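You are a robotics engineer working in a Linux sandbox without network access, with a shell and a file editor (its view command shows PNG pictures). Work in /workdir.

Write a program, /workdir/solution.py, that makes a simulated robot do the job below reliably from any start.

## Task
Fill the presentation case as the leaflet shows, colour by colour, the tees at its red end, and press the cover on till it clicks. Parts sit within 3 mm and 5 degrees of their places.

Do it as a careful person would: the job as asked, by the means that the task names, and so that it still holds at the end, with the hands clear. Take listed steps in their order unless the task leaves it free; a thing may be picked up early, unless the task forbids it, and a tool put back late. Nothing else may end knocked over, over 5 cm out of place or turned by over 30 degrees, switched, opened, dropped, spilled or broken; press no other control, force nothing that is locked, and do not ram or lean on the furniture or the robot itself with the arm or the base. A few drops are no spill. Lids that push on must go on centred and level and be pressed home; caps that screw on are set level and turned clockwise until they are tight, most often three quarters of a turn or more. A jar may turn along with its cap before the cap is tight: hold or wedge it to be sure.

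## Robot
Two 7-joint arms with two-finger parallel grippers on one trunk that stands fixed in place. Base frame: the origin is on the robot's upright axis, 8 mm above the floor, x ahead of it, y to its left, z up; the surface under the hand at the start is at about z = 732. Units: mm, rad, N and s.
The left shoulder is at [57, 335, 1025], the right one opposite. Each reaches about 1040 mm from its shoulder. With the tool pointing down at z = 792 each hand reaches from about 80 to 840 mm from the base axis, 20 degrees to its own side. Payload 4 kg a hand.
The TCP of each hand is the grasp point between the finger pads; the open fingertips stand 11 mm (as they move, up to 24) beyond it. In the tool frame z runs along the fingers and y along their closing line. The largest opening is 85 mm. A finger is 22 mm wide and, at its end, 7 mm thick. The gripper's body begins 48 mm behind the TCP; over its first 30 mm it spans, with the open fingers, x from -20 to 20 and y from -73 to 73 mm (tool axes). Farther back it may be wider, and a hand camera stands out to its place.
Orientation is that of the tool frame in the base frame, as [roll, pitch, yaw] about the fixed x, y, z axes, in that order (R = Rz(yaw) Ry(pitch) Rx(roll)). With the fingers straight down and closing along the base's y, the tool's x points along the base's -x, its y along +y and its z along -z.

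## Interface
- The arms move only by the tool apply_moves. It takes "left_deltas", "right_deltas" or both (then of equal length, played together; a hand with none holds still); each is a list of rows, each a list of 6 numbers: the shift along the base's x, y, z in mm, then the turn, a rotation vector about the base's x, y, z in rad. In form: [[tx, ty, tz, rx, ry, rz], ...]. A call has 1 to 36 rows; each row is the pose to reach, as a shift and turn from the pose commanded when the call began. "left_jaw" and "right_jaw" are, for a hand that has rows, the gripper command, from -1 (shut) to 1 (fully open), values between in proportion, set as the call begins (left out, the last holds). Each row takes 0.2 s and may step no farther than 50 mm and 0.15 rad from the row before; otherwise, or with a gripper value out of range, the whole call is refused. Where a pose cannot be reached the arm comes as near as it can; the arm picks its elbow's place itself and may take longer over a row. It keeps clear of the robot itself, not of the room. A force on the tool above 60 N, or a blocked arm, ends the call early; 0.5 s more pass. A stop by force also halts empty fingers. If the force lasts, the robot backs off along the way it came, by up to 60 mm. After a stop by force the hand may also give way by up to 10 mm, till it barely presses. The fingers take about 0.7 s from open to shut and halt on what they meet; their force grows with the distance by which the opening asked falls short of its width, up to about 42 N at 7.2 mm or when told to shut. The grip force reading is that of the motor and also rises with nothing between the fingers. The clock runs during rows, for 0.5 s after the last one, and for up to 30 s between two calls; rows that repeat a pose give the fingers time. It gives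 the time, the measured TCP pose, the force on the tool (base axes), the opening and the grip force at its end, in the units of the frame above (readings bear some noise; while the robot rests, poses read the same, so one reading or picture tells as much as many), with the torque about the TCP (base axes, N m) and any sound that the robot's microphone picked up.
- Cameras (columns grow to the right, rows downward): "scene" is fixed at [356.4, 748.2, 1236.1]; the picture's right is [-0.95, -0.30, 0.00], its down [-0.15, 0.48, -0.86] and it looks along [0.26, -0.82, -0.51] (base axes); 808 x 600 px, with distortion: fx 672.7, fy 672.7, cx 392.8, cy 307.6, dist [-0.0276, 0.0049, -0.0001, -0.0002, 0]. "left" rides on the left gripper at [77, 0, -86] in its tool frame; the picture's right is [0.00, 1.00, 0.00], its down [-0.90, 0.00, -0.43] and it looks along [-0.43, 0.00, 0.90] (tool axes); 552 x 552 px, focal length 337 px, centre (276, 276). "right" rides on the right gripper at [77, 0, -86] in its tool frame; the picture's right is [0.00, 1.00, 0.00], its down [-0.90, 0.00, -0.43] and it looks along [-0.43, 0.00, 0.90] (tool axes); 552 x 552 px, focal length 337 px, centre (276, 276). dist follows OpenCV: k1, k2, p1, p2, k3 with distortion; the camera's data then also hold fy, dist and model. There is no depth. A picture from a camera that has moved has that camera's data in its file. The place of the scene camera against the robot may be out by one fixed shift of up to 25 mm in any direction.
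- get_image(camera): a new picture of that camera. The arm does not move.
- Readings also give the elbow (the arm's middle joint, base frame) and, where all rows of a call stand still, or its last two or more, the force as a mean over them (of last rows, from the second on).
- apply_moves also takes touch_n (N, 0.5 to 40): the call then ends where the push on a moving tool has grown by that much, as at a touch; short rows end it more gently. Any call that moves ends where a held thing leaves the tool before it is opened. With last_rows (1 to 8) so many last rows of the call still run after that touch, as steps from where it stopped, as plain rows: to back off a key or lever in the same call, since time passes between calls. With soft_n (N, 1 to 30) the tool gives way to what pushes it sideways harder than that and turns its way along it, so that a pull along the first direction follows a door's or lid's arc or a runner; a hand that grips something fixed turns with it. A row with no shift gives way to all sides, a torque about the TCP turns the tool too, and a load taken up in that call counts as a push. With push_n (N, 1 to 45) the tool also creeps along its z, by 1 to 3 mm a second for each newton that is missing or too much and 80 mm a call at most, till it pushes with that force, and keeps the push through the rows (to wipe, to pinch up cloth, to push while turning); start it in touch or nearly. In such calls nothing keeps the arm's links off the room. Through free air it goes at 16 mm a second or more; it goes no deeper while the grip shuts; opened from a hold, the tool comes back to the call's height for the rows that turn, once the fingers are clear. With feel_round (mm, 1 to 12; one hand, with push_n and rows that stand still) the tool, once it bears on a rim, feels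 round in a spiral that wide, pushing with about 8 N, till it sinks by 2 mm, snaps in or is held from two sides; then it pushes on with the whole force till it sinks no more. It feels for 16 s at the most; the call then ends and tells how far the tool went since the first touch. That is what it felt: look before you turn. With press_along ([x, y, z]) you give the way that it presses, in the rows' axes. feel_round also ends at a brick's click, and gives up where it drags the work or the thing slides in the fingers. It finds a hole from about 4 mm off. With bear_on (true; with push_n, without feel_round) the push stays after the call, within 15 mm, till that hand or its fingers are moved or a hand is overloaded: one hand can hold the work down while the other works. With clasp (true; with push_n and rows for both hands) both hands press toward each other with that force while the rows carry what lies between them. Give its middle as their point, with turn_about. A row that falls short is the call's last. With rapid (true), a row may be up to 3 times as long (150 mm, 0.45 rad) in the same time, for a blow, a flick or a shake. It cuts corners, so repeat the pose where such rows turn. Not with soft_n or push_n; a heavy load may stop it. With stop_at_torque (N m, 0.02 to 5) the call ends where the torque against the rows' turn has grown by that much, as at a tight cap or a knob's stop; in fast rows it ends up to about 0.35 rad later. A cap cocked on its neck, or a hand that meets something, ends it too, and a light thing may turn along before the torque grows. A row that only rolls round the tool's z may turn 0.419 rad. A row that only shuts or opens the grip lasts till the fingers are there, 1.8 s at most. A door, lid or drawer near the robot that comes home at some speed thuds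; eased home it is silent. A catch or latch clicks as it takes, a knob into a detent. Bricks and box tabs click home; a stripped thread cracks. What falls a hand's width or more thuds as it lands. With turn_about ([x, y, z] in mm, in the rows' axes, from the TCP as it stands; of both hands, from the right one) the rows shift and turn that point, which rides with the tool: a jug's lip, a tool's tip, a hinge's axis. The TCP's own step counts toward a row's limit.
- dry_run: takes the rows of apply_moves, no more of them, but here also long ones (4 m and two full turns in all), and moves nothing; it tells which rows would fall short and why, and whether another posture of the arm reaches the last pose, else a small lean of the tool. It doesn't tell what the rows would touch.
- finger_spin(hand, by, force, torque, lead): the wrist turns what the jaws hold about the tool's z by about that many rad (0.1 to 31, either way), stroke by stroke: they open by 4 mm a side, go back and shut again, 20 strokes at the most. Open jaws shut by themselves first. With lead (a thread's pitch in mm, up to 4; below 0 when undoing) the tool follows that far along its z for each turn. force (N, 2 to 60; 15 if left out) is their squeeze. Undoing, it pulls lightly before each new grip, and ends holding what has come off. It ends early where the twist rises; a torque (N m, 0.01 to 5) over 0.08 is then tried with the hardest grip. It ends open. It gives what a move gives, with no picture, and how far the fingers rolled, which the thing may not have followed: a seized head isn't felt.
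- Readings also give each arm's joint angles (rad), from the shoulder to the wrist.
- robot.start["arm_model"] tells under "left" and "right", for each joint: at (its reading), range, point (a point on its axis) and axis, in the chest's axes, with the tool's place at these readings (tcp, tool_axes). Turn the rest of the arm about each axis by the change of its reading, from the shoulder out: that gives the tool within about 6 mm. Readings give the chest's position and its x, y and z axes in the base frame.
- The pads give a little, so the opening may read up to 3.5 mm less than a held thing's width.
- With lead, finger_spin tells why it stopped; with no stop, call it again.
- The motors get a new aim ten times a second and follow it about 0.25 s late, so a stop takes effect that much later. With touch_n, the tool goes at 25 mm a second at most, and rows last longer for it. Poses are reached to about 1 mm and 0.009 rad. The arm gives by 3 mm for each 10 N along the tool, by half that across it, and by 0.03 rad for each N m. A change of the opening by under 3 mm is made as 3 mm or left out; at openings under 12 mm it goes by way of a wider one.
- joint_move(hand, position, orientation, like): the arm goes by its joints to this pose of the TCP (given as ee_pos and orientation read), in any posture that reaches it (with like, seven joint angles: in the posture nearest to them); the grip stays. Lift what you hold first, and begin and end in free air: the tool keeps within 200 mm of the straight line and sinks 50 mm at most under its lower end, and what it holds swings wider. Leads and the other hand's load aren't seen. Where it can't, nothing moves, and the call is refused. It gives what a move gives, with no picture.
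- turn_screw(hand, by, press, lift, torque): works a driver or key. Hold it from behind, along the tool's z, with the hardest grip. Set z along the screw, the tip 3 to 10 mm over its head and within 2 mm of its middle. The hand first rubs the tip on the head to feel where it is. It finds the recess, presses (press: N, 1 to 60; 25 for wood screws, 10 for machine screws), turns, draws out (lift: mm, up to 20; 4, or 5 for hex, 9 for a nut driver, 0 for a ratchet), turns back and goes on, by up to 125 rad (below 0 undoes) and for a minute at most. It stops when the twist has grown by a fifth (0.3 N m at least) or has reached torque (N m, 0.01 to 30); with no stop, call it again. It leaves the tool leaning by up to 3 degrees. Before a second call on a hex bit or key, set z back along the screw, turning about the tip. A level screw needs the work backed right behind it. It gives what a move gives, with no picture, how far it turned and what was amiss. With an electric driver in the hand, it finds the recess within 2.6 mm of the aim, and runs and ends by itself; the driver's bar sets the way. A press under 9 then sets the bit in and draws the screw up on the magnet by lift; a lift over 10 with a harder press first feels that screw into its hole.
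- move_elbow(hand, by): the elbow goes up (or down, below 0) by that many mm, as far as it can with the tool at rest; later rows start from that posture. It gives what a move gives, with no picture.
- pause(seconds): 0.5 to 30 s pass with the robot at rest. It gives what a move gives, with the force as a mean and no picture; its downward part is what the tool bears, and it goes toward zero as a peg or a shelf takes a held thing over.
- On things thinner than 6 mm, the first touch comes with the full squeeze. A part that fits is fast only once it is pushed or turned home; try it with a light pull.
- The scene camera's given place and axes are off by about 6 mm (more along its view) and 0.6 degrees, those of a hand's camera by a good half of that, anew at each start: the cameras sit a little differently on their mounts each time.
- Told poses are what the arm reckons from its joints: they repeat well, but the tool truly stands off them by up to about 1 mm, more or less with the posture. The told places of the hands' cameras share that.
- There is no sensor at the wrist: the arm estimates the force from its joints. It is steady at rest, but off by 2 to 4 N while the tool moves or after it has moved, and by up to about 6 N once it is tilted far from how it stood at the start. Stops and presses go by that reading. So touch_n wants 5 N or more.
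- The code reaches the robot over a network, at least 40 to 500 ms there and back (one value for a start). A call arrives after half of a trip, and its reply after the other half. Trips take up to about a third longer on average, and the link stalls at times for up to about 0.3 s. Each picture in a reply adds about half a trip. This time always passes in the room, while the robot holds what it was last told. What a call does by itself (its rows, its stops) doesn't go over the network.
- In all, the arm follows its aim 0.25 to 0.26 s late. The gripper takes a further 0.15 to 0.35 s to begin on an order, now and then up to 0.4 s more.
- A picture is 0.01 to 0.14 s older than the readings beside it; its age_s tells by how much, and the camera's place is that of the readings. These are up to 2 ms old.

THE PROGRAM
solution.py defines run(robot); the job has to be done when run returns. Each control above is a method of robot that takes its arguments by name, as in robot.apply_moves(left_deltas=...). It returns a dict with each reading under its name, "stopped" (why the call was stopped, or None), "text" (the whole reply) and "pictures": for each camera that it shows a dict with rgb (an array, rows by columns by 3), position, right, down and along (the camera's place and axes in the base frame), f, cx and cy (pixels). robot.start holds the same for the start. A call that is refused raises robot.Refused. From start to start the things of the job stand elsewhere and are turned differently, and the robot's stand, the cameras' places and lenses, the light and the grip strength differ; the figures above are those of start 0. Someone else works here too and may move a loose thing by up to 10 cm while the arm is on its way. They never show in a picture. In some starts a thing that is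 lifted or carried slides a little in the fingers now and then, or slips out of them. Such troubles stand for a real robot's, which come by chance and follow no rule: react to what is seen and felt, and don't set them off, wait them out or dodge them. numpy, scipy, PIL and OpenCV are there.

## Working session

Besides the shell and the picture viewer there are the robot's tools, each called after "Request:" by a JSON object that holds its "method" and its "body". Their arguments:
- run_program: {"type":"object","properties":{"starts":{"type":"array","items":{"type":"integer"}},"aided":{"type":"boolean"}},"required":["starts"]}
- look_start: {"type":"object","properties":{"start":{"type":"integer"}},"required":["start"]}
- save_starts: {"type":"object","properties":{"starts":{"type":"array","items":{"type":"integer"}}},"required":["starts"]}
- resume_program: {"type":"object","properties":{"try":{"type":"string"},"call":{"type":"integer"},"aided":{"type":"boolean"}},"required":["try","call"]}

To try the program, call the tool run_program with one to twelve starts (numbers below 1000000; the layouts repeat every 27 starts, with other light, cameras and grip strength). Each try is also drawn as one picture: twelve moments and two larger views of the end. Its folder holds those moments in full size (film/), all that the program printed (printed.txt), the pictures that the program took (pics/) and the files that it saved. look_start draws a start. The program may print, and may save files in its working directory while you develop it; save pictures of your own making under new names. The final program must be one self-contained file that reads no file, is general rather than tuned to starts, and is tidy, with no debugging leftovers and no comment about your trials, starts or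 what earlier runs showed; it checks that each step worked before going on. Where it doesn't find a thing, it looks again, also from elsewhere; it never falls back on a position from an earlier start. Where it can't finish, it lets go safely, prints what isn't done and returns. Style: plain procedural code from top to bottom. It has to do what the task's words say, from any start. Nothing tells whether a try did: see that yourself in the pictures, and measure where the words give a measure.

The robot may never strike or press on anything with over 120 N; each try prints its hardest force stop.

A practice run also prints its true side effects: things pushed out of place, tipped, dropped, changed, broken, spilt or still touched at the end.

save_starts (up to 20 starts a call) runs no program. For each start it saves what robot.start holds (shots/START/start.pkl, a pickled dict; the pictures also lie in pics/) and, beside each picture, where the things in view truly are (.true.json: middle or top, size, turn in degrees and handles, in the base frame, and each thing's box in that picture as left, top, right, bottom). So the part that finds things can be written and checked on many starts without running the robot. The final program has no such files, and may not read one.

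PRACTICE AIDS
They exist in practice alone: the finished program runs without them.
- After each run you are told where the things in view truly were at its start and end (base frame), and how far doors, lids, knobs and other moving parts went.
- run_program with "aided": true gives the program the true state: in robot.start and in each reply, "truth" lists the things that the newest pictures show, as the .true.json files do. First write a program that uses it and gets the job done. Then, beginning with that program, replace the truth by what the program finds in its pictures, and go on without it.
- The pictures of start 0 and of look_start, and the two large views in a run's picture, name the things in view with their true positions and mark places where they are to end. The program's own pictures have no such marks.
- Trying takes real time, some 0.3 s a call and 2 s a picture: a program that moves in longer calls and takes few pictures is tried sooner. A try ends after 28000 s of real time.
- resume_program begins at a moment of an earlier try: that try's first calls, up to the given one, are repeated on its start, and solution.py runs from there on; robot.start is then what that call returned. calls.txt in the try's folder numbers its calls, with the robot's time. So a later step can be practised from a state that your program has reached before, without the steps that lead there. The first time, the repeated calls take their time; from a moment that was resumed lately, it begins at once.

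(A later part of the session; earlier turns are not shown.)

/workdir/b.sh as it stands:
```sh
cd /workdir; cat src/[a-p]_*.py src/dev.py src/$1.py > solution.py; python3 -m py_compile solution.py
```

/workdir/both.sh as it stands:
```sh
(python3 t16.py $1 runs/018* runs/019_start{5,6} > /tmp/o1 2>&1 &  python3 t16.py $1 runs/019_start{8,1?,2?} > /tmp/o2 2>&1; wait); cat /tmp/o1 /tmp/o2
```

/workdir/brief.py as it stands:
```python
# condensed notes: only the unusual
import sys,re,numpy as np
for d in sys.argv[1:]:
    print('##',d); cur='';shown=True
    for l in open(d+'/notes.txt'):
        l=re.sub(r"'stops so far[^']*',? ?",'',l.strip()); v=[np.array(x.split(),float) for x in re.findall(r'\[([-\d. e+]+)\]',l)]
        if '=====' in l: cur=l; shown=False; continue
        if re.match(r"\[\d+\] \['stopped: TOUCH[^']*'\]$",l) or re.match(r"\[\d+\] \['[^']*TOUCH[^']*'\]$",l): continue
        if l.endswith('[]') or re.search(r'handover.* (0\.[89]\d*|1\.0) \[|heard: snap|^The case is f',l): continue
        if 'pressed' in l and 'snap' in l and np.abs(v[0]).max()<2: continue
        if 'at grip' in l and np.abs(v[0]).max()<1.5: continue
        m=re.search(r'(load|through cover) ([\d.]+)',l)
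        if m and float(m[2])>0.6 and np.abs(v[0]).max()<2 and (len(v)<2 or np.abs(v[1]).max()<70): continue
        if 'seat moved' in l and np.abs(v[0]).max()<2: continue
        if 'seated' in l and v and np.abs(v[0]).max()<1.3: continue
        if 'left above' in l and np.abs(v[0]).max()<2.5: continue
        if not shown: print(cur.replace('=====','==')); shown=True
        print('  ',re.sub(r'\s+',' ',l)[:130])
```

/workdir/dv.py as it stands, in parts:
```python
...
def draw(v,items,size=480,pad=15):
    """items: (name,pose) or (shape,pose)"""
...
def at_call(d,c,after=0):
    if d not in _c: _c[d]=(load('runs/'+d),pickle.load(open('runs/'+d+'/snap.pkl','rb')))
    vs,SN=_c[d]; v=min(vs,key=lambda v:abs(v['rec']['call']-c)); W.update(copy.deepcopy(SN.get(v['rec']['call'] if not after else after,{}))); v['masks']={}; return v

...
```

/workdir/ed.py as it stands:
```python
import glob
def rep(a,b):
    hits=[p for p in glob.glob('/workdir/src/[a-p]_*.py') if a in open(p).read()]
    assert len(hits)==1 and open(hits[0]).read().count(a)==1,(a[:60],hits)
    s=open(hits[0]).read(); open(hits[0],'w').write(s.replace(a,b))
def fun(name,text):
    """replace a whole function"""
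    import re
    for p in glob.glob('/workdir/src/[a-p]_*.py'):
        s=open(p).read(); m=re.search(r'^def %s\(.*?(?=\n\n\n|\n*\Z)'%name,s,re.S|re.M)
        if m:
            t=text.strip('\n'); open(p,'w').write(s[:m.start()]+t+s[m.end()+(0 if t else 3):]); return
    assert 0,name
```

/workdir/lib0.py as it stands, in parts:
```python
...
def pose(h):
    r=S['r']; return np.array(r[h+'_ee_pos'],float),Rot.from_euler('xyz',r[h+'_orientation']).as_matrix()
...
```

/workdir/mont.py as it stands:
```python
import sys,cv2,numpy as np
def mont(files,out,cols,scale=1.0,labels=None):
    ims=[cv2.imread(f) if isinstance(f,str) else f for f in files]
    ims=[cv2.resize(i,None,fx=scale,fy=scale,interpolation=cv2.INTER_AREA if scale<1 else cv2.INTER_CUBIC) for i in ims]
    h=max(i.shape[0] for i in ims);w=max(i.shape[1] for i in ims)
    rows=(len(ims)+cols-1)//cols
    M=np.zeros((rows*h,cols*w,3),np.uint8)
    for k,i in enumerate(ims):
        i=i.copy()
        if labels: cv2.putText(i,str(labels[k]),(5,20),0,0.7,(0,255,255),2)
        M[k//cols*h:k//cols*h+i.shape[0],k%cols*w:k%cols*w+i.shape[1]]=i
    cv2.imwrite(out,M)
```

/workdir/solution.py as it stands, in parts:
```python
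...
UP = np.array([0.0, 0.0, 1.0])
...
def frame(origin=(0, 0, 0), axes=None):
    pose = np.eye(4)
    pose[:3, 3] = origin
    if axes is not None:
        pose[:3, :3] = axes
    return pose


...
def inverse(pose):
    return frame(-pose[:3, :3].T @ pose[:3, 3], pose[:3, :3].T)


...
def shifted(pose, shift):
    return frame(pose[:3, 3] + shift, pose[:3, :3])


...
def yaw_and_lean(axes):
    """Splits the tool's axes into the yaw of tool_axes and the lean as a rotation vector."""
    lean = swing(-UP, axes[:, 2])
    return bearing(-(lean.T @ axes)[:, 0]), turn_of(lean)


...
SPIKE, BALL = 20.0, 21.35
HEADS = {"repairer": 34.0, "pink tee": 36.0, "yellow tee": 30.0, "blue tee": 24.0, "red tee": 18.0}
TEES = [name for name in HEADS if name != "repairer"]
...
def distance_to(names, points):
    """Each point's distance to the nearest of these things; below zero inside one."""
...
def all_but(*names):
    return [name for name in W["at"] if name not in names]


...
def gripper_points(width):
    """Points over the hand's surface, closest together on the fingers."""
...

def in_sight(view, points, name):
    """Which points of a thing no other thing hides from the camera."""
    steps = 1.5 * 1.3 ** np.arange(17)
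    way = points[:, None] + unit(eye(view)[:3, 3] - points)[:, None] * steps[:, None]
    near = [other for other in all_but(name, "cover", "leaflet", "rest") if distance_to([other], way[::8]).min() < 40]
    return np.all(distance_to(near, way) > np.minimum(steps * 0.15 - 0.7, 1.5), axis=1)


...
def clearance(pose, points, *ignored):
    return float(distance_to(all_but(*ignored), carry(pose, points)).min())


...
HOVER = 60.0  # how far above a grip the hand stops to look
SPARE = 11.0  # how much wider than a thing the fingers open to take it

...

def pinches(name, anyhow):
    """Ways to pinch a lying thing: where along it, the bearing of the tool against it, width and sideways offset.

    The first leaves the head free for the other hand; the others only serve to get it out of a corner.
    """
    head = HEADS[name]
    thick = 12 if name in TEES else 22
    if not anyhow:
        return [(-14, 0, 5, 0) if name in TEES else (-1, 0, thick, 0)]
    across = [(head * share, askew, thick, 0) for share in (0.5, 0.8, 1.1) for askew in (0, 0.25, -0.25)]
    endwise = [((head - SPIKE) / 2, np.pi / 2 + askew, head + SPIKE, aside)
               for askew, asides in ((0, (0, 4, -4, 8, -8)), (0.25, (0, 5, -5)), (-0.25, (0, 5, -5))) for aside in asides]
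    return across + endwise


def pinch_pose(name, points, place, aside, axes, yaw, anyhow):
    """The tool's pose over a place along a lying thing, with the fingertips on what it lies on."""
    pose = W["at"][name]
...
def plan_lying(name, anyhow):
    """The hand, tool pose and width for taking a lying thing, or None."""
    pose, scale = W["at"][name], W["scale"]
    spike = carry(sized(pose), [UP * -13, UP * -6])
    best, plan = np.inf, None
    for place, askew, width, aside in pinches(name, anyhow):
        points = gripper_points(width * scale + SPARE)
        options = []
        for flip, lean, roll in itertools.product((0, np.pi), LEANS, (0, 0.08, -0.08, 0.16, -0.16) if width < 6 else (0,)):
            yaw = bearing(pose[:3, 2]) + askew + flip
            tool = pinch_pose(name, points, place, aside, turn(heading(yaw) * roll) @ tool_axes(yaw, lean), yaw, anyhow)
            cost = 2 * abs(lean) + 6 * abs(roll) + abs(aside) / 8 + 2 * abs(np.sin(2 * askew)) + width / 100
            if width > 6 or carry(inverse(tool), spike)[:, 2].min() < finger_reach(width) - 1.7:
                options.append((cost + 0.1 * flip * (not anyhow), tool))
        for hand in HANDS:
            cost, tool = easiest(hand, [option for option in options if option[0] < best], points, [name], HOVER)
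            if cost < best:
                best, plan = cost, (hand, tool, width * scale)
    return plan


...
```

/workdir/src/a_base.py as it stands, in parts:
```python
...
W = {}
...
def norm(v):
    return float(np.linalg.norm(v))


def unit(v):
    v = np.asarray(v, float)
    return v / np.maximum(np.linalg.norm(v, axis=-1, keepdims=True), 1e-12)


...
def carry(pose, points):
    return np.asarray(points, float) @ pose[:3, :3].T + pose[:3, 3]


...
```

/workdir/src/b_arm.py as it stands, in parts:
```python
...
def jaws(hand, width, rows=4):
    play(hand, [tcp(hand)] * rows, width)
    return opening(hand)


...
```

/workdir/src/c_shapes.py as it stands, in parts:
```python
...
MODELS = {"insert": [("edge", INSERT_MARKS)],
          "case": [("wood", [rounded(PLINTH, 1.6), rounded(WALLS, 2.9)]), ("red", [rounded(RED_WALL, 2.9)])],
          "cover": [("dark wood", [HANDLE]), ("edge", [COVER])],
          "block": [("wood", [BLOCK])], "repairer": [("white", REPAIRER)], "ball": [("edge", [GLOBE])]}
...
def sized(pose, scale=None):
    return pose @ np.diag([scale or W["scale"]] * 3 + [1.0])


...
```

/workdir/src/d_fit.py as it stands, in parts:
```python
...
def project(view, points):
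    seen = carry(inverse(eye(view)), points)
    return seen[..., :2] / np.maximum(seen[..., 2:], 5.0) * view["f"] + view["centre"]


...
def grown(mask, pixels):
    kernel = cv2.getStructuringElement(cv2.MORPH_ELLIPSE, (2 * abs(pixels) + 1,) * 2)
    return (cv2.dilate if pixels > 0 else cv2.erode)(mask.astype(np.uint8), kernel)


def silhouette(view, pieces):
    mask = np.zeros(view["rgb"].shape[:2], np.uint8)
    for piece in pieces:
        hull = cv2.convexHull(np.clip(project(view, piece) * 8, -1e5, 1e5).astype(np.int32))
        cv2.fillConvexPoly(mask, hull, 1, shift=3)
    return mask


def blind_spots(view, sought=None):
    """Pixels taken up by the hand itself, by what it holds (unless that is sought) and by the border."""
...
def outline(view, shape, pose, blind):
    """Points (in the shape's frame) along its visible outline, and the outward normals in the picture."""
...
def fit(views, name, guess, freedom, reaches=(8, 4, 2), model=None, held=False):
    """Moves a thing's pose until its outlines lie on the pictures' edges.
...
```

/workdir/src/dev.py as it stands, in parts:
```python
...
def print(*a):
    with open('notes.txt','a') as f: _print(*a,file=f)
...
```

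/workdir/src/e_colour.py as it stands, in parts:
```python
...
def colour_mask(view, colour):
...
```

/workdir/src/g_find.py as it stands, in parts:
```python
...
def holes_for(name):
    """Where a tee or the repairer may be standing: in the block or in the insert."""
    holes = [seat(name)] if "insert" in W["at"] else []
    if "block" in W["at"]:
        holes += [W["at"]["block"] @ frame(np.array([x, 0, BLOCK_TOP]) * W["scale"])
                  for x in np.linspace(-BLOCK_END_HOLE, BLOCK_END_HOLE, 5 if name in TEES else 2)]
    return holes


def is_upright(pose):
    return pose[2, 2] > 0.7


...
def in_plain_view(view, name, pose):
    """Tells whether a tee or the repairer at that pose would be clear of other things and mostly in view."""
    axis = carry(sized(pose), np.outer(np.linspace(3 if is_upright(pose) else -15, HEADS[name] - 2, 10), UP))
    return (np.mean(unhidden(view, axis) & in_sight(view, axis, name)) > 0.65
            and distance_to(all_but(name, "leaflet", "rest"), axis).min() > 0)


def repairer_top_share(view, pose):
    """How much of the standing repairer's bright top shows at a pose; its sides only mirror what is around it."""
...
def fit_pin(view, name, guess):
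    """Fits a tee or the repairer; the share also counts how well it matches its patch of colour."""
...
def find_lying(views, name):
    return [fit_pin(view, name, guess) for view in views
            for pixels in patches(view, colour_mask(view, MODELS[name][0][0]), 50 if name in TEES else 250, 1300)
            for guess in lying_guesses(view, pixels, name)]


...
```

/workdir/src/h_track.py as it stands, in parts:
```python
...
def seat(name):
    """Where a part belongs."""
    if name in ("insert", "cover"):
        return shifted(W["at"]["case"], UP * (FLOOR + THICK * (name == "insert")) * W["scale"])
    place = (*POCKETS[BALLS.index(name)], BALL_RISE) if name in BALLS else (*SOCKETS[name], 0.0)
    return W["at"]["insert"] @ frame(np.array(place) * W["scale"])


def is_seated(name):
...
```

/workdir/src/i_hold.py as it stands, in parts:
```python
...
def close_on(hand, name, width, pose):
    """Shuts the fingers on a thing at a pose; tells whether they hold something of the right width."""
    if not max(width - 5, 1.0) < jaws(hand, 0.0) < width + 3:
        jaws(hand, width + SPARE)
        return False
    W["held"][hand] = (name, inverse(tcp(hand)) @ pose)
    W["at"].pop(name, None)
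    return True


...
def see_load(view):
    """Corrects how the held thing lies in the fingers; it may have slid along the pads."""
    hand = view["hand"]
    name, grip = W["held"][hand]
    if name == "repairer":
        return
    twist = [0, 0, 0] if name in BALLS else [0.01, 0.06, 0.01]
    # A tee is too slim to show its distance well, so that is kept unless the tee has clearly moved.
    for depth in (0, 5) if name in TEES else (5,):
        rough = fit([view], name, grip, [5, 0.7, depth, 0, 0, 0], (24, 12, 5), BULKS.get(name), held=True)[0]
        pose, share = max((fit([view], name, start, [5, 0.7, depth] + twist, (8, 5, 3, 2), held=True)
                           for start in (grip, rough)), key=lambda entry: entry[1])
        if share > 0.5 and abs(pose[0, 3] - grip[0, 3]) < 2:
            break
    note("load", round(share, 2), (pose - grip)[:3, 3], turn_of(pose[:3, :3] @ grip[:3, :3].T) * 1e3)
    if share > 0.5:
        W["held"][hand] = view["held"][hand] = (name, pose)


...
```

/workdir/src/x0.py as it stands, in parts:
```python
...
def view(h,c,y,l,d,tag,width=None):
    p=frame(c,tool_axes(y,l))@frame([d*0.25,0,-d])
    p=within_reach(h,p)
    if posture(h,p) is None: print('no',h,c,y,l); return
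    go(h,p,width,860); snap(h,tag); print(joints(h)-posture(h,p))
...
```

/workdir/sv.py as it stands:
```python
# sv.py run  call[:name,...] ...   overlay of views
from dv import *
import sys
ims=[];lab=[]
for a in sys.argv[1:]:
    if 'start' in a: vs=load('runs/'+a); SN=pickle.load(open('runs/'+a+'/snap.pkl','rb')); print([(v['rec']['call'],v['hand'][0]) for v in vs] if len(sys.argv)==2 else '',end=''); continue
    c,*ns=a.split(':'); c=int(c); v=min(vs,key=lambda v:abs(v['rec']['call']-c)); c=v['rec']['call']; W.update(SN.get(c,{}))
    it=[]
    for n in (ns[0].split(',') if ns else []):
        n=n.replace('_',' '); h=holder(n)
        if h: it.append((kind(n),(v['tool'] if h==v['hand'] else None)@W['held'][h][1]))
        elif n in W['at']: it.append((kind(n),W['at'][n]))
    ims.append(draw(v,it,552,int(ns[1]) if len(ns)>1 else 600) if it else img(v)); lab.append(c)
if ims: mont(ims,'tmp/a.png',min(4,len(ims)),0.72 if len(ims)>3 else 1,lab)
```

```bash
cd /workdir && cat > tmp/e1.py <<'EOF'
from ed import *
rep('if share > 0.5 and abs(pose[0, 3] - grip[0, 3]) < 2:','if share > 0.33 and abs(pose[0, 3] - grip[0, 3]) < 2:')
EOF
./py tmp/e1.py; sh b.sh x5; cat > tmp/q2.py <<'EOF'
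from dv import *
ims=[];lab=[];ims2=[]
for c in (198,202,206,210,214,216):
    v=at_call('021_start25',c,c-1); old=W['at'].pop('blue tee',None)
    P,s=max(find_lying([v],'blue tee'),key=lambda e:e[1]); s0=fit_pin(v,'blue tee',old)[1] if old is not None else 0
    ims.append(draw(v,[('blue tee',P)],260,20)); lab.append('%d %.2f %.2f'%(c,s,s0))
    v2=dict(v); v2['rec']=dict(picture=dict(rgb=v['rgb']*colour_mask(v,'blue')[...,None])); ims2.append(draw(v2,[('blue tee',P)],260,20))
mont(ims+ims2,'tmp/a.png',6,1,lab+['']*6)
EOF
./py tmp/q2.py
```

```text
(no output)
```

View /workdir/tmp/a.png

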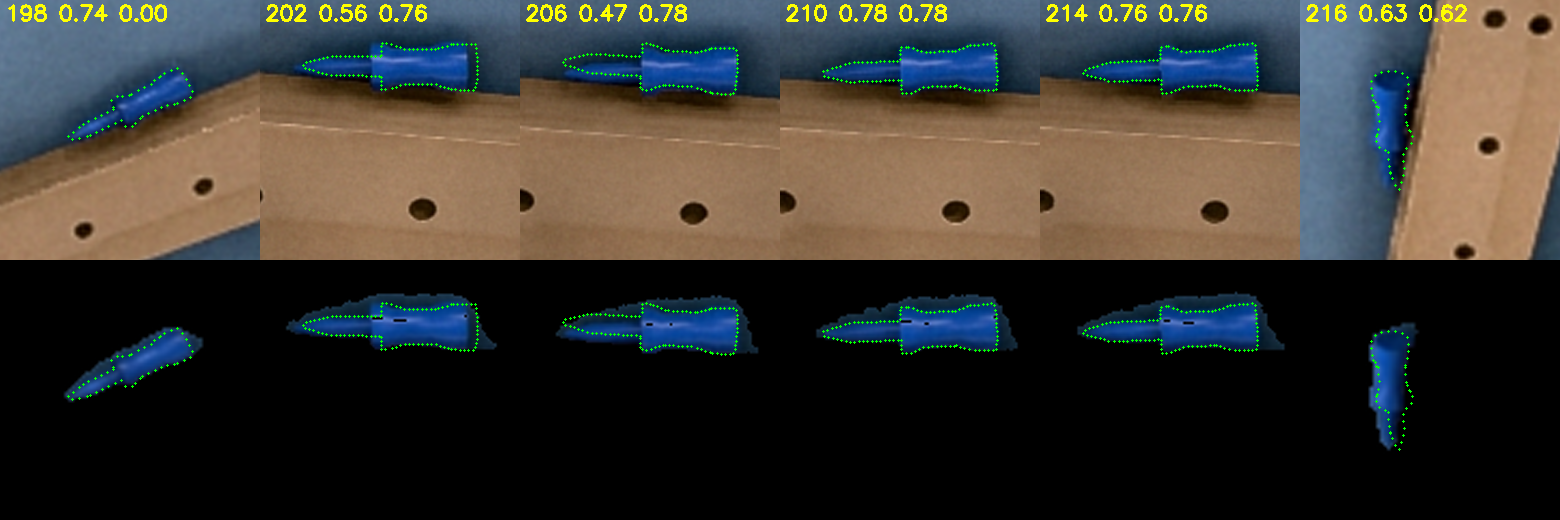

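```bash
cd /workdir && cat > tmp/e1.py <<'EOF'
from ed import *
fun('fit_pin','''
def own_patch(view, name, shape, pose):
    """How well a tee or the repairer at a pose matches a patch of its own colour, and the mask of that patch."""
    inside = silhouette(view, [carry(sized(pose), piece) for piece in shape])
    near = grown(inside, int(np.sqrt(inside.sum()) / 3) + 2) > blind_spots(view, name)
    patch = np.zeros_like(inside)
    inside, pixels, coloured = inside[near] > 0, view["rgb"][near], colour_mask(view, MODELS[name][0][0])[near]
    if inside.sum() < 30 or inside.all() or coloured[inside].mean() < 0.2 or not in_plain_view(view, name, pose):
        return 0.0, patch
    contrast = np.linalg.norm(unit(pixels) - unit(np.median(pixels[inside], axis=0)), axis=1)
    alike = contrast < 0.6 * np.percentile(contrast[~inside], [[60], [30]])
    if is_upright(pose):
        return max(alike[0, inside].mean(), coloured[inside].mean()), patch
    overlap = np.sum(inside & alike, axis=1) / np.sum(inside | alike, axis=1)
    patch[near] = alike[np.argmax(overlap)]
    return overlap.max() * min(coloured[inside].mean() / 0.6, 1), patch


def fit_pin(view, name, guess):
    """Fits a tee or the repairer from the guess itself, from its hue's outline and from its own colour's outline."""
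    hue, shape = MODELS[name][0]
    upright = is_upright(guess)
    if upright and name == "repairer":
        return guess, repairer_top_share(view, guess)
    shape = shape[2 * upright:]
    freedom = [3, 3, 0, 0.01, 0.01, 0] if upright else [0, 5, 5, 0.2, 0, 0]
    best = (guess, 0.0)
    for colour in (None, hue, "own"):
        if colour == "own" and (upright or best[1] < 0.25):
            break
        rough = fit([view], name, best[0], freedom, (8, 4), [(colour, shape)])[0] if colour else guess
        pose, share = fit([view], name, rough, freedom, (3, 2), [("edge", shape)])
        match, patch = own_patch(view, name, shape, pose)
        if share * match > best[1]:
            best, view["masks"]["own"] = (pose, share * match), patch
    return best
''')
EOF
./py tmp/e1.py; sh b.sh x5; ./py tmp/q2.py; time bash both.sh tees
```

```text
[(('blue tee', 'hit'), 86), (('blue tee', 'miss'), 0), (('pink tee', 'hit'), 89), (('pink tee', 'miss'), 0), (('red tee', 'hit'), 70), (('red tee', 'miss'), 1), (('yellow tee', 'false'), 1), (('yellow tee', 'hit'), 72), (('yellow tee', 'miss'), 0)]
['018_2:28:red']
018_start17 61 yellow tee False [ 755. -401.  777.] False
[(('blue tee', 'false'), 1), (('blue tee', 'hit'), 122), (('blue tee', 'miss'), 0), (('pink tee', 'hit'), 96), (('pink tee', 'miss'), 0), (('red tee', 'hit'), 64), (('red tee', 'miss'), 0), (('yellow tee', 'hit'), 61), (('yellow tee', 'miss'), 0)]
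[]
019_start19 10 blue tee True [418. 145. 753.] False
real	8m46.867s
user	17m13.706s
sys	0m1.463s
```

View /workdir/tmp/a.png

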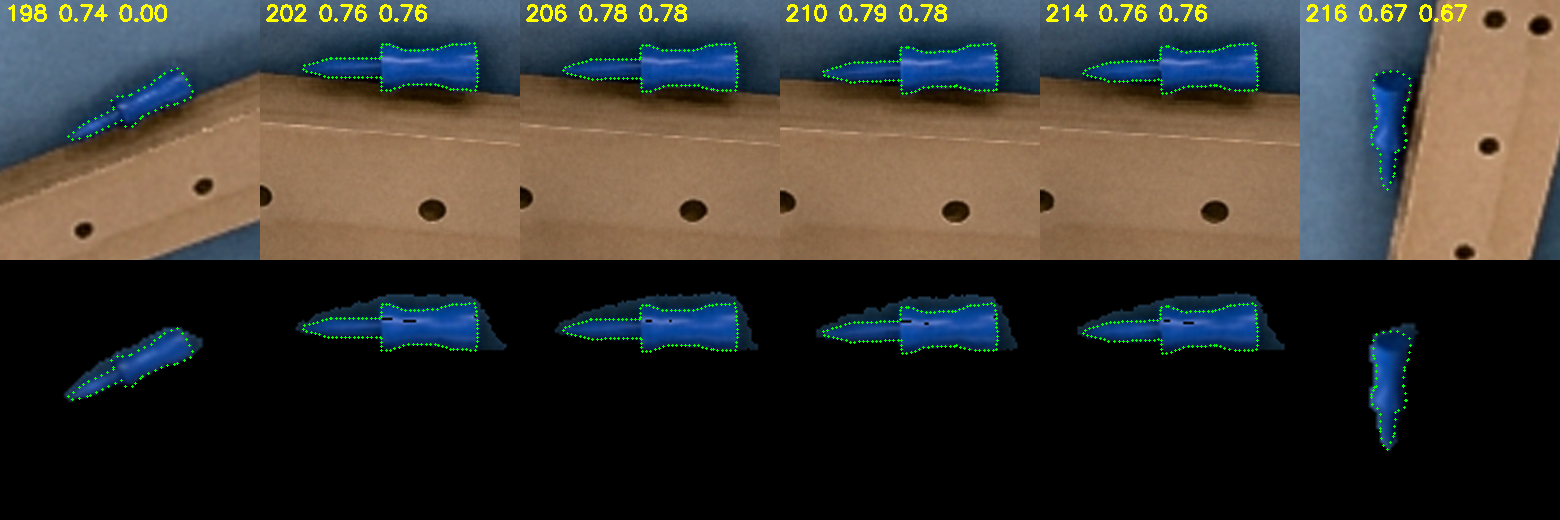

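```bash
cd /workdir && cat > tmp/e1.py <<'EOF'
from ed import *
rep('''    holes = [seat(name)] if "insert" in W["at"] else []''','''    holes = [seat(name)] if is_seated("insert") else []''')
EOF
./py tmp/e1.py; sh b.sh x5; cat > tmp/q2.py <<'EOF'
from dv import *
v=at_call('018_start17',61); old=W['at'].pop('yellow tee')
print([round(fit_pin(v,'yellow tee',h)[1],2) for h in holes_for('yellow tee')],[round(s,2) for p,s in find_lying([v],'yellow tee')],old[:3,3],project(v,old[:3,3]))
EOF
./py tmp/q2.py
```

```text
[0.0, 0.0, 0.0, 0.0, 0.0, 0.0] [np.float64(0.6), 0.0] [ 754.19 -405.94  771.75] [529.59 303.93]
```

Request:
{"method": "run_program", "body": {"starts": [25,52,79], "aided": true}}

```text
start 25: the program ran to its end; ended at 475 s after 211 calls; force stops 0; side effects: none; picture: runs/022_start25/film.png
truly, at the start (base frame, mm): presentation case middle [495.0, -13.0, 759.0], turned -180.0 degrees; green insert middle [420.0, 245.0, 764.0], turned -83.0 degrees; white lake ball middle [694.0, 294.0, 771.0], turned 88.0 degrees; yellow lake ball middle [615.0, 342.0, 771.0], turned 88.0 degrees; white lake ball middle [652.0, 211.0, 771.0], turned 88.0 degrees; orange lake ball middle [633.0, 276.0, 771.0], turned 88.0 degrees; pink lake ball middle [713.0, 229.0, 771.0], turned 88.0 degrees; orange lake ball middle [675.0, 359.0, 771.0], turned 88.0 degrees; pitch mark repairer middle [702.0, -115.0, 774.0], turned -83.0 degrees; red castle tee middle [643.0, -269.0, 750.0], turned 48.0 degrees; blue castle tee middle [682.0, -176.0, 750.0], turned -166.0 degrees; yellow castle tee middle [722.0, -285.0, 772.0], turned -83.0 degrees; pink castle tee middle [712.0, -201.0, 775.0], turned -83.0 degrees; clear cover middle [461.0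, -252.0, 788.0], turned -171.0 degrees; ball rest middle [664.0, 285.0, 749.0], turned -74.0 degrees; tee block middle [712.0, -201.0, 756.0], turned -83.0 degrees
truly, at the end (base frame, mm): presentation case middle [495.0, -13.0, 759.0], turned -180.0 degrees; green insert middle [496.0, -13.0, 776.0], turned -180.0 degrees; white lake ball middle [475.0, -40.0, 790.0], turned 40.0 degrees; yellow lake ball middle [523.0, -39.0, 790.0], turned 49.0 degrees; white lake ball middle [571.0, -39.0, 790.0], turned 59.0 degrees; orange lake ball middle [571.0, 13.0, 790.0], turned 58.0 degrees; pink lake ball middle [523.0, 13.0, 790.0], turned 98.0 degrees; orange lake ball middle [475.0, 12.0, 790.0], turned 58.0 degrees; pitch mark repairer middle [443.0, -50.0, 784.0], turned -179.0 degrees; red castle tee middle [643.0, -269.0, 750.0], turned 48.0 degrees; blue castle tee middle [682.0, -176.0, 750.0], turned -166.0 degrees; yellow castle tee middle [722.0, -288.0, 772.0], turned -83.0 degrees; pink castle tee middle [416.0, -51.0, 785.0], turned -49.0 degrees; clear cover middle [461.0, -252.0, 788.0], turned -171.0 degrees; ball rest middle [663.0, 285.0, 749.0], turned -74.0 degrees

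start 52: the program ran to its end; ended at 616 s after 284 calls; force stops 0; side effects: none; picture: runs/022_start52/film.png
truly, at the start (base frame, mm): presentation case middle [495.0, -13.0, 759.0], turned -180.0 degrees; green insert middle [420.0, 245.0, 764.0], turned -83.0 degrees; white lake ball middle [694.0, 294.0, 771.0], turned 88.0 degrees; yellow lake ball middle [615.0, 342.0, 771.0], turned 88.0 degrees; white lake ball middle [652.0, 211.0, 771.0], turned 88.0 degrees; orange lake ball middle [633.0, 276.0, 771.0], turned 88.0 degrees; pink lake ball middle [713.0, 229.0, 771.0], turned 88.0 degrees; orange lake ball middle [675.0, 359.0, 771.0], turned 88.0 degrees; pitch mark repairer middle [702.0, -115.0, 774.0], turned -83.0 degrees; red castle tee middle [643.0, -269.0, 750.0], turned 48.0 degrees; blue castle tee middle [682.0, -176.0, 750.0], turned -166.0 degrees; yellow castle tee middle [722.0, -285.0, 772.0], turned -83.0 degrees; pink castle tee middle [712.0, -201.0, 775.0], turned -83.0 degrees; clear cover middle [461.0, -252.0, 788.0], turned -171.0 degrees; tee block middle [712.0, -201.0, 756.0], turned -83.0 degrees; ball rest middle [664.0, 285.0, 749.0], turned -74.0 degrees
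truly, at the end (base frame, mm): presentation case middle [493.0, -12.0, 759.0], turned -180.0 degrees; green insert middle [494.0, -13.0, 776.0], turned -180.0 degrees; white lake ball middle [473.0, -39.0, 790.0], turned 38.0 degrees; yellow lake ball middle [521.0, -38.0, 790.0], turned 47.0 degrees; white lake ball middle [569.0, -38.0, 790.0], turned 58.0 degrees; orange lake ball middle [569.0, 14.0, 790.0], turned 58.0 degrees; pink lake ball middle [521.0, 13.0, 790.0], turned 98.0 degrees; orange lake ball middle [473.0, 13.0, 790.0], turned -122.0 degrees; pitch mark repairer middle [441.0, -49.0, 784.0], turned -179.0 degrees; red castle tee middle [414.0, 24.0, 776.0], turned 20.0 degrees; blue castle tee middle [413.0, -1.0, 779.0], turned 90.0 degrees; yellow castle tee middle [414.0, -25.0, 782.0], turned -49.0 degrees; pink castle tee middle [414.0, -50.0, 785.0], turned -50.0 degrees; clear cover middle [493.0, -12.0, 800.0], turned -180.0 degrees; ball rest middle [664.0, 285.0, 749.0], turned -74.0 degrees

start 79: the program ran to its end; ended at 495 s after 203 calls; force stops 0; side effects: none; picture: runs/022_start79/film.png
truly, at the start (base frame, mm): presentation case middle [495.0, -13.0, 759.0], turned -180.0 degrees; green insert middle [420.0, 246.0, 764.0], turned -83.0 degrees; white lake ball middle [694.0, 294.0, 771.0], turned 88.0 degrees; yellow lake ball middle [614.0, 342.0, 771.0], turned 88.0 degrees; white lake ball middle [652.0, 211.0, 771.0], turned 88.0 degrees; orange lake ball middle [633.0, 277.0, 771.0], turned 88.0 degrees; pink lake ball middle [713.0, 229.0, 771.0], turned 88.0 degrees; orange lake ball middle [675.0, 359.0, 771.0], turned 88.0 degrees; pitch mark repairer middle [702.0, -115.0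, 774.0], turned -83.0 degrees; red castle tee middle [643.0, -269.0, 750.0], turned 48.0 degrees; blue castle tee middle [682.0, -176.0, 750.0], turned -166.0 degrees; yellow castle tee middle [722.0, -285.0, 772.0], turned -83.0 degrees; pink castle tee middle [712.0, -201.0, 775.0], turned -83.0 degrees; clear cover middle [462.0, -252.0, 788.0], turned -171.0 degrees; ball rest middle [664.0, 285.0, 749.0], turned -74.0 degrees; tee block middle [712.0, -201.0, 756.0], turned -83.0 degrees
truly, at the end (base frame, mm): presentation case middle [495.0, -12.0, 759.0], turned -180.0 degrees; green insert middle [496.0, -13.0, 776.0], turned -179.0 degrees; white lake ball middle [475.0, -39.0, 790.0], turned 38.0 degrees; yellow lake ball middle [523.0, -38.0, 790.0], turned 39.0 degrees; white lake ball middle [571.0, -38.0, 790.0], turned 58.0 degrees; orange lake ball middle [570.0, 14.0, 790.0], turned 58.0 degrees; pink lake ball middle [522.0, 13.0, 790.0], turned 99.0 degrees; orange lake ball middle [474.0, 13.0, 790.0], turned 59.0 degrees; pitch mark repairer middle [443.0, -50.0, 784.0], turned -179.0 degrees; red castle tee middle [643.0, -269.0, 750.0], turned 48.0 degrees; blue castle tee middle [682.0, -176.0, 750.0], turned -166.0 degrees; yellow castle tee middle [722.0, -285.0, 772.0], turned -83.0 degrees; pink castle tee middle [416.0, -51.0, 785.0], turned -50.0 degrees; clear cover middle [462.0, -252.0, 788.0], turned -171.0 degrees; ball rest middle [664.0, 285.0, 749.0], turned -74.0 degrees
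```

```bash
cd /workdir && python3 brief.py runs/022_*
```

```text
## runs/022_start25
30 == insert 63.5
   48 seated insert [-1.31 0.58 0.21]
178 == blue tee 368.4
   Trying again: no hand can get at the blue tee
   Trying again: no hand can get at the blue tee
   Trying again: no hand can get at the blue tee
   Trying again: no hand can get at the blue tee
   Trying again: no hand can get at the blue tee
   Trying again: no hand can get at the blue tee
   Trying again: no hand can get at the blue tee
   Trying again: no hand can get at the blue tee
   Giving up: the blue tee could not be put in its place
   Not in place: blue tee, yellow tee, red tee, cover
   211 END 474.8
## runs/022_start52
179 == blue tee 355.5
   Trying again: the blue tee was not seen under the hand
265 == cover 568.7
   284 END 615.8
## runs/022_start79
178 == blue tee 396.6
   Trying again: no hand can get at the blue tee
   Trying again: no hand can get at the blue tee
   Trying again: no hand can get at the blue tee
   Trying again: no hand can get at the blue tee
   Trying again: no hand can get at the blue tee
   Trying again: no hand can get at the blue tee
   Trying again: no hand can get at the blue tee
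   Trying again: no hand can get at the blue tee
   Giving up: the blue tee could not be put in its place
   Not in place: blue tee, yellow tee, red tee, cover
   203 END 495.2
```

```bash
cd /workdir && cat > tmp/e1.py <<'EOF'
from ed import *
fun('pinches','''
def pinches(name, anyhow):
    """Ways to pinch a lying thing: cost, where along it, the tool's bearing against it, width and sideways offset.

    The first leaves the head free for the other hand; the others only serve to get it out of a corner.
    """
    head = HEADS[name]
    thick = 12 if name in TEES else 22
    if not anyhow:
        return [(0, -14, 0, 5, 0) if name in TEES else (0, -1, 0, thick, 0)]
    ways = [(4 * abs(askew), head * share, askew, thick, 0) for share in (0.5, 0.8, 1.1) for askew in (0, 0.25, -0.25)]
    for askew, aside in itertools.product(np.linspace(-0.4, 0.4, 9), np.linspace(-9, 9, 15)):
        on_pads = 11 - abs(aside) - abs(askew) * (head + SPIKE) / 2
        if on_pads > 0:
            ways.append((6 / (on_pads + 0.5), (head - SPIKE) / 2, np.pi / 2 + askew, head + SPIKE, aside))
    return sorted(ways)
''')
rep('for place, askew, width, aside in pinches(name, anyhow):','for own_cost, place, askew, width, aside in pinches(name, anyhow):')
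rep('''            cost = 2 * abs(lean) + 6 * abs(roll) + abs(aside) / 8 + 2 * abs(np.sin(2 * askew)) + width / 100
''','')
rep('options.append((cost + 0.1 * flip * (not anyhow), tool))','''hidden = not in_sight_from(carry(shifted(tool, UP * HOVER), CAMERA), body, name).all()
                options.append((own_cost + 2 * abs(lean) + 6 * abs(roll) + 0.1 * flip * (not anyhow) + hidden, tool))''')
rep('''    spike = carry(sized(pose), [UP * -13, UP * -6])
''','''    spike, body = carry(sized(pose), [[UP * -13, UP * -6], [UP * -10, UP * HEADS[name]]])
''')
fun('in_sight','''
def in_sight(camera, points, name):
    """Which points of a thing no other thing hides from a camera at that pose."""
    steps = 1.5 * 1.3 ** np.arange(17)
    way = points[:, None] + unit(camera[:3, 3] - points)[:, None] * steps[:, None]
    near = [other for other in all_but(name, "cover", "leaflet", "rest") if distance_to([other], way[::8]).min() < 40]
    return np.all(distance_to(near, way) > np.minimum(steps * 0.15 - 0.7, 1.5), axis=1)
''')
rep('in_sight_from(carry(shifted(tool, UP * HOVER), CAMERA), body, name)','in_sight(shifted(tool, UP * HOVER) @ CAMERA, body, name)')
rep('''SPARE = 11.0  #''','''CAMERA = frame([77, 0, -86])  # where a hand's camera sits in its tool frame
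SPARE = 11.0  #''')
EOF
./py tmp/e1.py; sed -i 's/in_sight(view, /in_sight(eye(view), /' src/[a-p]_*.py; sh b.sh x5; grep -c "in_sight(eye" solution.py; cat > tmp/q2.py <<'EOF'
from dv import *
for d,c in (('022_start25',178),('022_start25',190),('022_start25',200),('022_start79',178),('022_start79',190),('022_start79',196),('022_start52',179),('021_start25',212)):
    v=at_call(d,c); P=W['at'].get('blue tee')
    if P is None: print(d,c,None); continue
    t=time.time(); pl=plan_lying('blue tee',True); ends=carry(sized(P),[UP*-20,UP*24])
    print(d,c,carry(inverse(W['at']['block']),ends)[:,1]+22*W['scale'],round(time.time()-t,1),pl and (pl[0],carry(inverse(pl[1]),ends)[:,0],round(clearance(pl[1],gripper_points(pl[2]+SPARE),'blue tee'),1),yaw_and_lean(pl[1][:3,:3])))
EOF
./py tmp/q2.py; python3 sv.py 022_start52 181:blue_tee:40 183:blue_tee:40 185:blue_tee:40
```

```text
4
022_start25 178 [-3.4  -8.47] 8.3 ('right', array([-9.82, -5.61]), 1.9, (0.14086003895888563, array([0., 0., 0.])))
022_start25 190 [-1.25 -8.77] 8.8 None
022_start25 200 [-1.69 -7.46] 8.9 None
022_start79 178 [-2.9  -8.22] 8.3 ('right', array([-9.82, -5.61]), 1.4, (0.1474523842147197, array([0., 0., 0.])))
022_start79 190 [-2.64 -8.28] 8.4 ('right', array([-9.82, -5.61]), 1.0, (0.15408912258773966, array([0., 0., 0.])))
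022_start79 196 [-3.09 -8.99] 8.2 ('right', array([-9.82, -5.61]), 1.4, (0.16167328996148786, array([0., 0., 0.])))
022_start52 179 [-5.3  -9.91] 7.2 ('right', array([-8.53, -4.32]), 2.7, (0.12909862044536058, array([0., 0., 0.])))
021_start25 212 [ -6.31 -10.08] 7.2 ('right', array([-8.53, -4.32]), 3.3, (0.10897869352562382, array([0., 0., 0.])))
```

View /workdir/tmp/a.png

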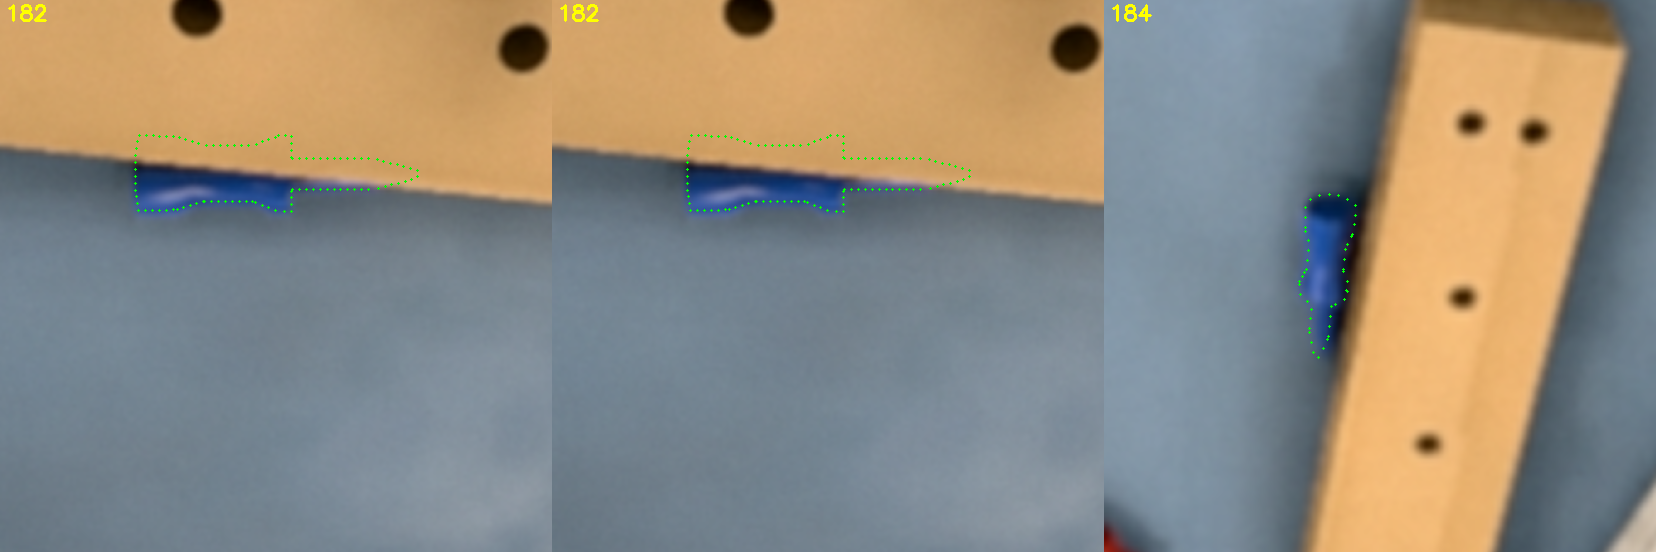

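```bash
cd /workdir && cat > tmp/e1.py <<'EOF'
from ed import *
rep('''    for askew, aside in itertools.product(np.linspace(-0.4, 0.4, 9), np.linspace(-9, 9, 15)):
        on_pads = 11 - abs(aside) - abs(askew) * (head + SPIKE) / 2
        if on_pads > 0:
            ways.append((6 / (on_pads + 0.5), (head - SPIKE) / 2, np.pi / 2 + askew, head + SPIKE, aside))
''','''    # End to end: a pad that is set too far aside to meet the point still meets the collar.
    for askew, aside in itertools.product(np.linspace(-0.4, 0.4, 9), np.linspace(-13.5, 13.5, 19)):
        off_middle = abs(aside) + abs(askew) * (head + SPIKE) / 2
        if off_middle < 15:
            ways.append((0.4 + (off_middle / 7) ** 2, (head - SPIKE) / 2, np.pi / 2 + askew, head + SPIKE, aside))
''')
rep('''    if not max(width - 5, 1.0) < jaws(hand, 0.0) < width + 3:''','''    least = width - 5 if is_upright(pose) else np.clip(width - 5, 1.0, 8.0)
    if not least < jaws(hand, 0.0) < width + 3:''')
EOF
./py tmp/e1.py; sh b.sh x6; echo 022_start25,178,blue tee > resume.txt
```

```text
(no output)
```

Request:
{"method": "resume_program", "body": {"try": "022_start25", "call": 178, "aided": true}}

```text
start 25: the program ran to its end; ended at 474 s after 37 calls; force stops 0; side effects: none; picture: runs/023_start25/film.png
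truly, at the start (base frame, mm): presentation case middle [495.0, -13.0, 759.0], turned -180.0 degrees; green insert middle [420.0, 245.0, 764.0], turned -83.0 degrees; white lake ball middle [694.0, 294.0, 771.0], turned 88.0 degrees; yellow lake ball middle [615.0, 342.0, 771.0], turned 88.0 degrees; white lake ball middle [652.0, 211.0, 771.0], turned 88.0 degrees; orange lake ball middle [633.0, 276.0, 771.0], turned 88.0 degrees; pink lake ball middle [713.0, 229.0, 771.0], turned 88.0 degrees; orange lake ball middle [675.0, 359.0, 771.0], turned 88.0 degrees; pitch mark repairer middle [702.0, -115.0, 774.0], turned -83.0 degrees; red castle tee middle [643.0, -269.0, 750.0], turned 48.0 degrees; blue castle tee middle [682.0, -176.0, 750.0], turned -166.0 degrees; yellow castle tee middle [722.0, -285.0, 772.0], turned -83.0 degrees; pink castle tee middle [712.0, -201.0, 775.0], turned -83.0 degrees; clear cover middle [461.0, -252.0, 788.0], turned -171.0 degrees; ball rest middle [664.0, 285.0, 749.0], turned -74.0 degrees; tee block middle [712.0, -201.0, 756.0], turned -83.0 degrees
truly, at the end (base frame, mm): presentation case middle [495.0, -13.0, 759.0], turned -180.0 degrees; green insert middle [496.0, -14.0, 776.0], turned -179.0 degrees; white lake ball middle [475.0, -40.0, 790.0], turned 40.0 degrees; yellow lake ball middle [523.0, -39.0, 790.0], turned 49.0 degrees; white lake ball middle [571.0, -39.0, 790.0], turned 59.0 degrees; orange lake ball middle [571.0, 13.0, 790.0], turned 58.0 degrees; pink lake ball middle [523.0, 13.0, 790.0], turned 98.0 degrees; orange lake ball middle [475.0, 12.0, 790.0], turned 58.0 degrees; pitch mark repairer middle [443.0, -50.0, 784.0], turned -179.0 degrees; red castle tee middle [643.0, -269.0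, 750.0], turned 48.0 degrees; blue castle tee middle [415.0, -2.0, 779.0], turned 114.0 degrees; yellow castle tee middle [722.0, -288.0, 772.0], turned -83.0 degrees; pink castle tee middle [416.0, -51.0, 785.0], turned -49.0 degrees; clear cover middle [461.0, -252.0, 788.0], turned -171.0 degrees; tee block middle [712.0, -203.0, 756.0], turned -83.0 degrees; ball rest middle [663.0, 285.0, 749.0], turned -74.0 degrees
```

```bash
cd /workdir && echo 022_start25,190,blue tee > resume.txt; cat runs/023*/notes.txt | cut -c1-150; cat lg.py
```

```text
  178 ===== insert 368.6
  178 ===== repairer 368.6
  178 ===== yellow ball 2 368.6
  178 ===== white ball 1 368.6
  178 ===== white ball 3 368.6
  178 ===== pink ball 5 368.6
  178 ===== orange ball 4 368.6
  178 ===== orange ball 6 368.6
  178 ===== pink tee 368.6
  178 ===== blue tee 368.6
  [182] ['stopped in row 17 (right hand): TOUCH']
  182 at grip right [0.5  0.01 0.21] lean 0.0
  [186] ['stopped in row 16 (right hand): TOUCH']
  [193] ['stopped in row 17 (right hand): TOUCH']
  193 at grip right [-0.32 -0.15  0.28] lean 0.0
  200 handover [500.   165.   819.27] 0.81 [ 1.34 -0.01  1.6 ] [ 0.   -0.02 -0.  ]
  209 load 0.77 [ 0.16 -0.62  0.  ] [ -0.85 -15.43   0.01]
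  209 seat moved [-0.21  0.61  0.04]
  [211] ['stopped in row 19 (left hand): TOUCH']
  211 left above [ 0.45 -0.1   0.81] [ 0.1 -0.8  0.6]
  215 seated blue tee [0.55 0.4  0.01]
DONE
  215 END 473.7
import pickle,sys,numpy as np
np.set_printoptions(precision=1,suppress=True,linewidth=200)
L=pickle.load(open(sys.argv[1]+'/log.pkl','rb'))
for n,name,a,r in L:
    if int(sys.argv[2])<=n<=int(sys.argv[3]):
        if name=='get_image': print(n,'img',a['camera']); continue
        h=a.get('hand') or ('left' if 'left_deltas' in a else 'right'); d=a.get(h+'_deltas',[[0]*6])
        print(n,r['t'],h[0],name if name!='apply_moves' else '',len(d),np.array(d[-1][:3]),{k:round(v,2) if isinstance(v,float) else v for k,v in a.items() if 'deltas' not in k and k not in('like','position','orientation')},r[h+'_ee_pos'],'F',r[h+'_contact_force'],'w',r[h+'_grip_width'],r[h+'_grip_force'],r['stopped'] or '')
```

Request:
{"method": "resume_program", "body": {"try": "022_start25", "call": 190, "aided": true}}

```text
start 25: the program ran to its end; ended at 525 s after 40 calls; force stops 0; side effects: none; picture: runs/024_start25/film.png
truly, at the start (base frame, mm): presentation case middle [495.0, -13.0, 759.0], turned -180.0 degrees; green insert middle [420.0, 245.0, 764.0], turned -83.0 degrees; white lake ball middle [694.0, 294.0, 771.0], turned 88.0 degrees; yellow lake ball middle [615.0, 342.0, 771.0], turned 88.0 degrees; white lake ball middle [652.0, 211.0, 771.0], turned 88.0 degrees; orange lake ball middle [633.0, 276.0, 771.0], turned 88.0 degrees; pink lake ball middle [713.0, 229.0, 771.0], turned 88.0 degrees; orange lake ball middle [675.0, 359.0, 771.0], turned 88.0 degrees; pitch mark repairer middle [702.0, -115.0, 774.0], turned -83.0 degrees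; red castle tee middle [643.0, -269.0, 750.0], turned 48.0 degrees; blue castle tee middle [682.0, -176.0, 750.0], turned -166.0 degrees; yellow castle tee middle [722.0, -285.0, 772.0], turned -83.0 degrees; pink castle tee middle [712.0, -201.0, 775.0], turned -83.0 degrees; clear cover middle [461.0, -252.0, 788.0], turned -171.0 degrees; ball rest middle [664.0, 285.0, 749.0], turned -74.0 degrees; tee block middle [712.0, -201.0, 756.0], turned -83.0 degrees
truly, at the end (base frame, mm): presentation case middle [495.0, -13.0, 759.0], turned -180.0 degrees; green insert middle [496.0, -13.0, 776.0], turned -180.0 degrees; white lake ball middle [475.0, -40.0, 790.0], turned 40.0 degrees; yellow lake ball middle [523.0, -39.0, 790.0], turned 49.0 degrees; white lake ball middle [571.0, -39.0, 790.0], turned 59.0 degrees; orange lake ball middle [571.0, 13.0, 790.0], turned 58.0 degrees; pink lake ball middle [523.0, 13.0, 790.0], turned 98.0 degrees; orange lake ball middle [475.0, 12.0, 790.0], turned 58.0 degrees; pitch mark repairer middle [443.0, -50.0, 784.0], turned -179.0 degrees; red castle tee middle [643.0, -269.0, 750.0], turned 48.0 degrees; blue castle tee middle [415.0, -2.0, 779.0], turned 123.0 degrees; yellow castle tee middle [724.0, -288.0, 772.0], turned -85.0 degrees; pink castle tee middle [416.0, -51.0, 785.0], turned -49.0 degrees; clear cover middle [461.0, -252.0, 788.0], turned -171.0 degrees; tee block middle [717.0, -203.0, 756.0], turned -84.0 degrees; ball rest middle [663.0, 285.0, 749.0], turned -74.0 degrees
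```

```bash
cd /workdir && cat runs/024*/notes.txt | cut -c1-150
```

```text
  190 ===== insert 410.5
  190 ===== repairer 410.5
  190 ===== yellow ball 2 410.5
  190 ===== white ball 1 410.5
  190 ===== white ball 3 410.5
  190 ===== pink ball 5 410.5
  190 ===== orange ball 4 410.5
  190 ===== orange ball 6 410.5
  190 ===== pink tee 410.5
  190 ===== blue tee 410.5
  [195] ['stopped in row 17 (right hand): TOUCH']
  195 at grip right [-0.16  0.08  0.51] lean 0.0
  [199] ['stopped in row 16 (right hand): TOUCH']
Trying again: the blue tee is not where it was
  [208] ['stopped in row 17 (right hand): TOUCH']
  208 at grip right [0.22 0.34 0.4 ] lean 0.0
  215 handover [500.   165.   819.27] 0.78 [1.92 0.15 1.84] [ 0.   -0.02  0.  ]
  224 load 0.76 [-0.21 -0.19  0.  ] [ -0.15 -18.74  -0.12]
  224 seat moved [-0.42  0.71  0.05]
  [226] ['stopped in row 18 (left hand): TOUCH']
  226 left above [ 0.82 -0.01  1.27] [-0.9 -0.3  1. ]
  230 seated blue tee [0.19 0.11 0.01]
DONE
  230 END 524.4
```

```bash
cd /workdir && python3 lg.py runs/024_start25 194 201; echo "dict(drop={'yellow ball 2':None,'orange ball 4':None,'pink tee':None,'cover':None},last='none')" > drop.txt; sh b.sh x7
```

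```text
194 433.1 r  5 [ -0.3  -0.2 -34.2] {'right_jaw': 0.25} [673.5, -176.2, 791.4] F [1.5, -0.7, 0.9] w 53.0 0.1 
195 437.1 r  17 [ -0.6  -0.1 -31.5] {'touch_n': 6.0} [673.1, -176.2, 764.4] F [1.3, -1.1, 1.6] w 53.0 0.1 stopped in row 17 (right hand): the force on the tool changed by as much as was asked; the commanded pose now lies on the row's line, as far along as the tool got
196 439.2 r  4 [0. 0. 0.] {'right_jaw': -1.0} [673.7, -176.5, 768.3] F [0.7, -1.1, 4.1] w 24.8 43.1 
197 441.4 r  7 [ 0.  0. 26.] {} [673.1, -176.4, 790.5] F [0.5, -0.6, 0.4] w 24.8 42.9 
198 444.8 r  13 [ 14.  163.1   7.9] {} [687.7, -13.1, 797.8] F [1.2, -0.4, 2.0] w 24.8 43.2 
199 448.7 r  17 [ -0.6  -0.2 -39.4] {'touch_n': 6.0} [687.4, -13.2, 768.1] F [1.3, -1.7, 0.9] w 24.8 42.8 stopped in row 16 (right hand): the force on the tool changed by as much as was asked; the commanded pose now lies on the row's line, as far along as the tool got
200 450.6 r  4 [0. 0. 0.] {'right_jaw': -0.16} [687.3, -12.9, 768.1] F [1.5, -1.4, 0.7] w 36.4 0.0 
201 452.9 r  8 [ 0.  0. 60.] {} [686.0, -13.5, 828.1] F [0.3, -0.4, 2.0] w 36.4 0.1 
```

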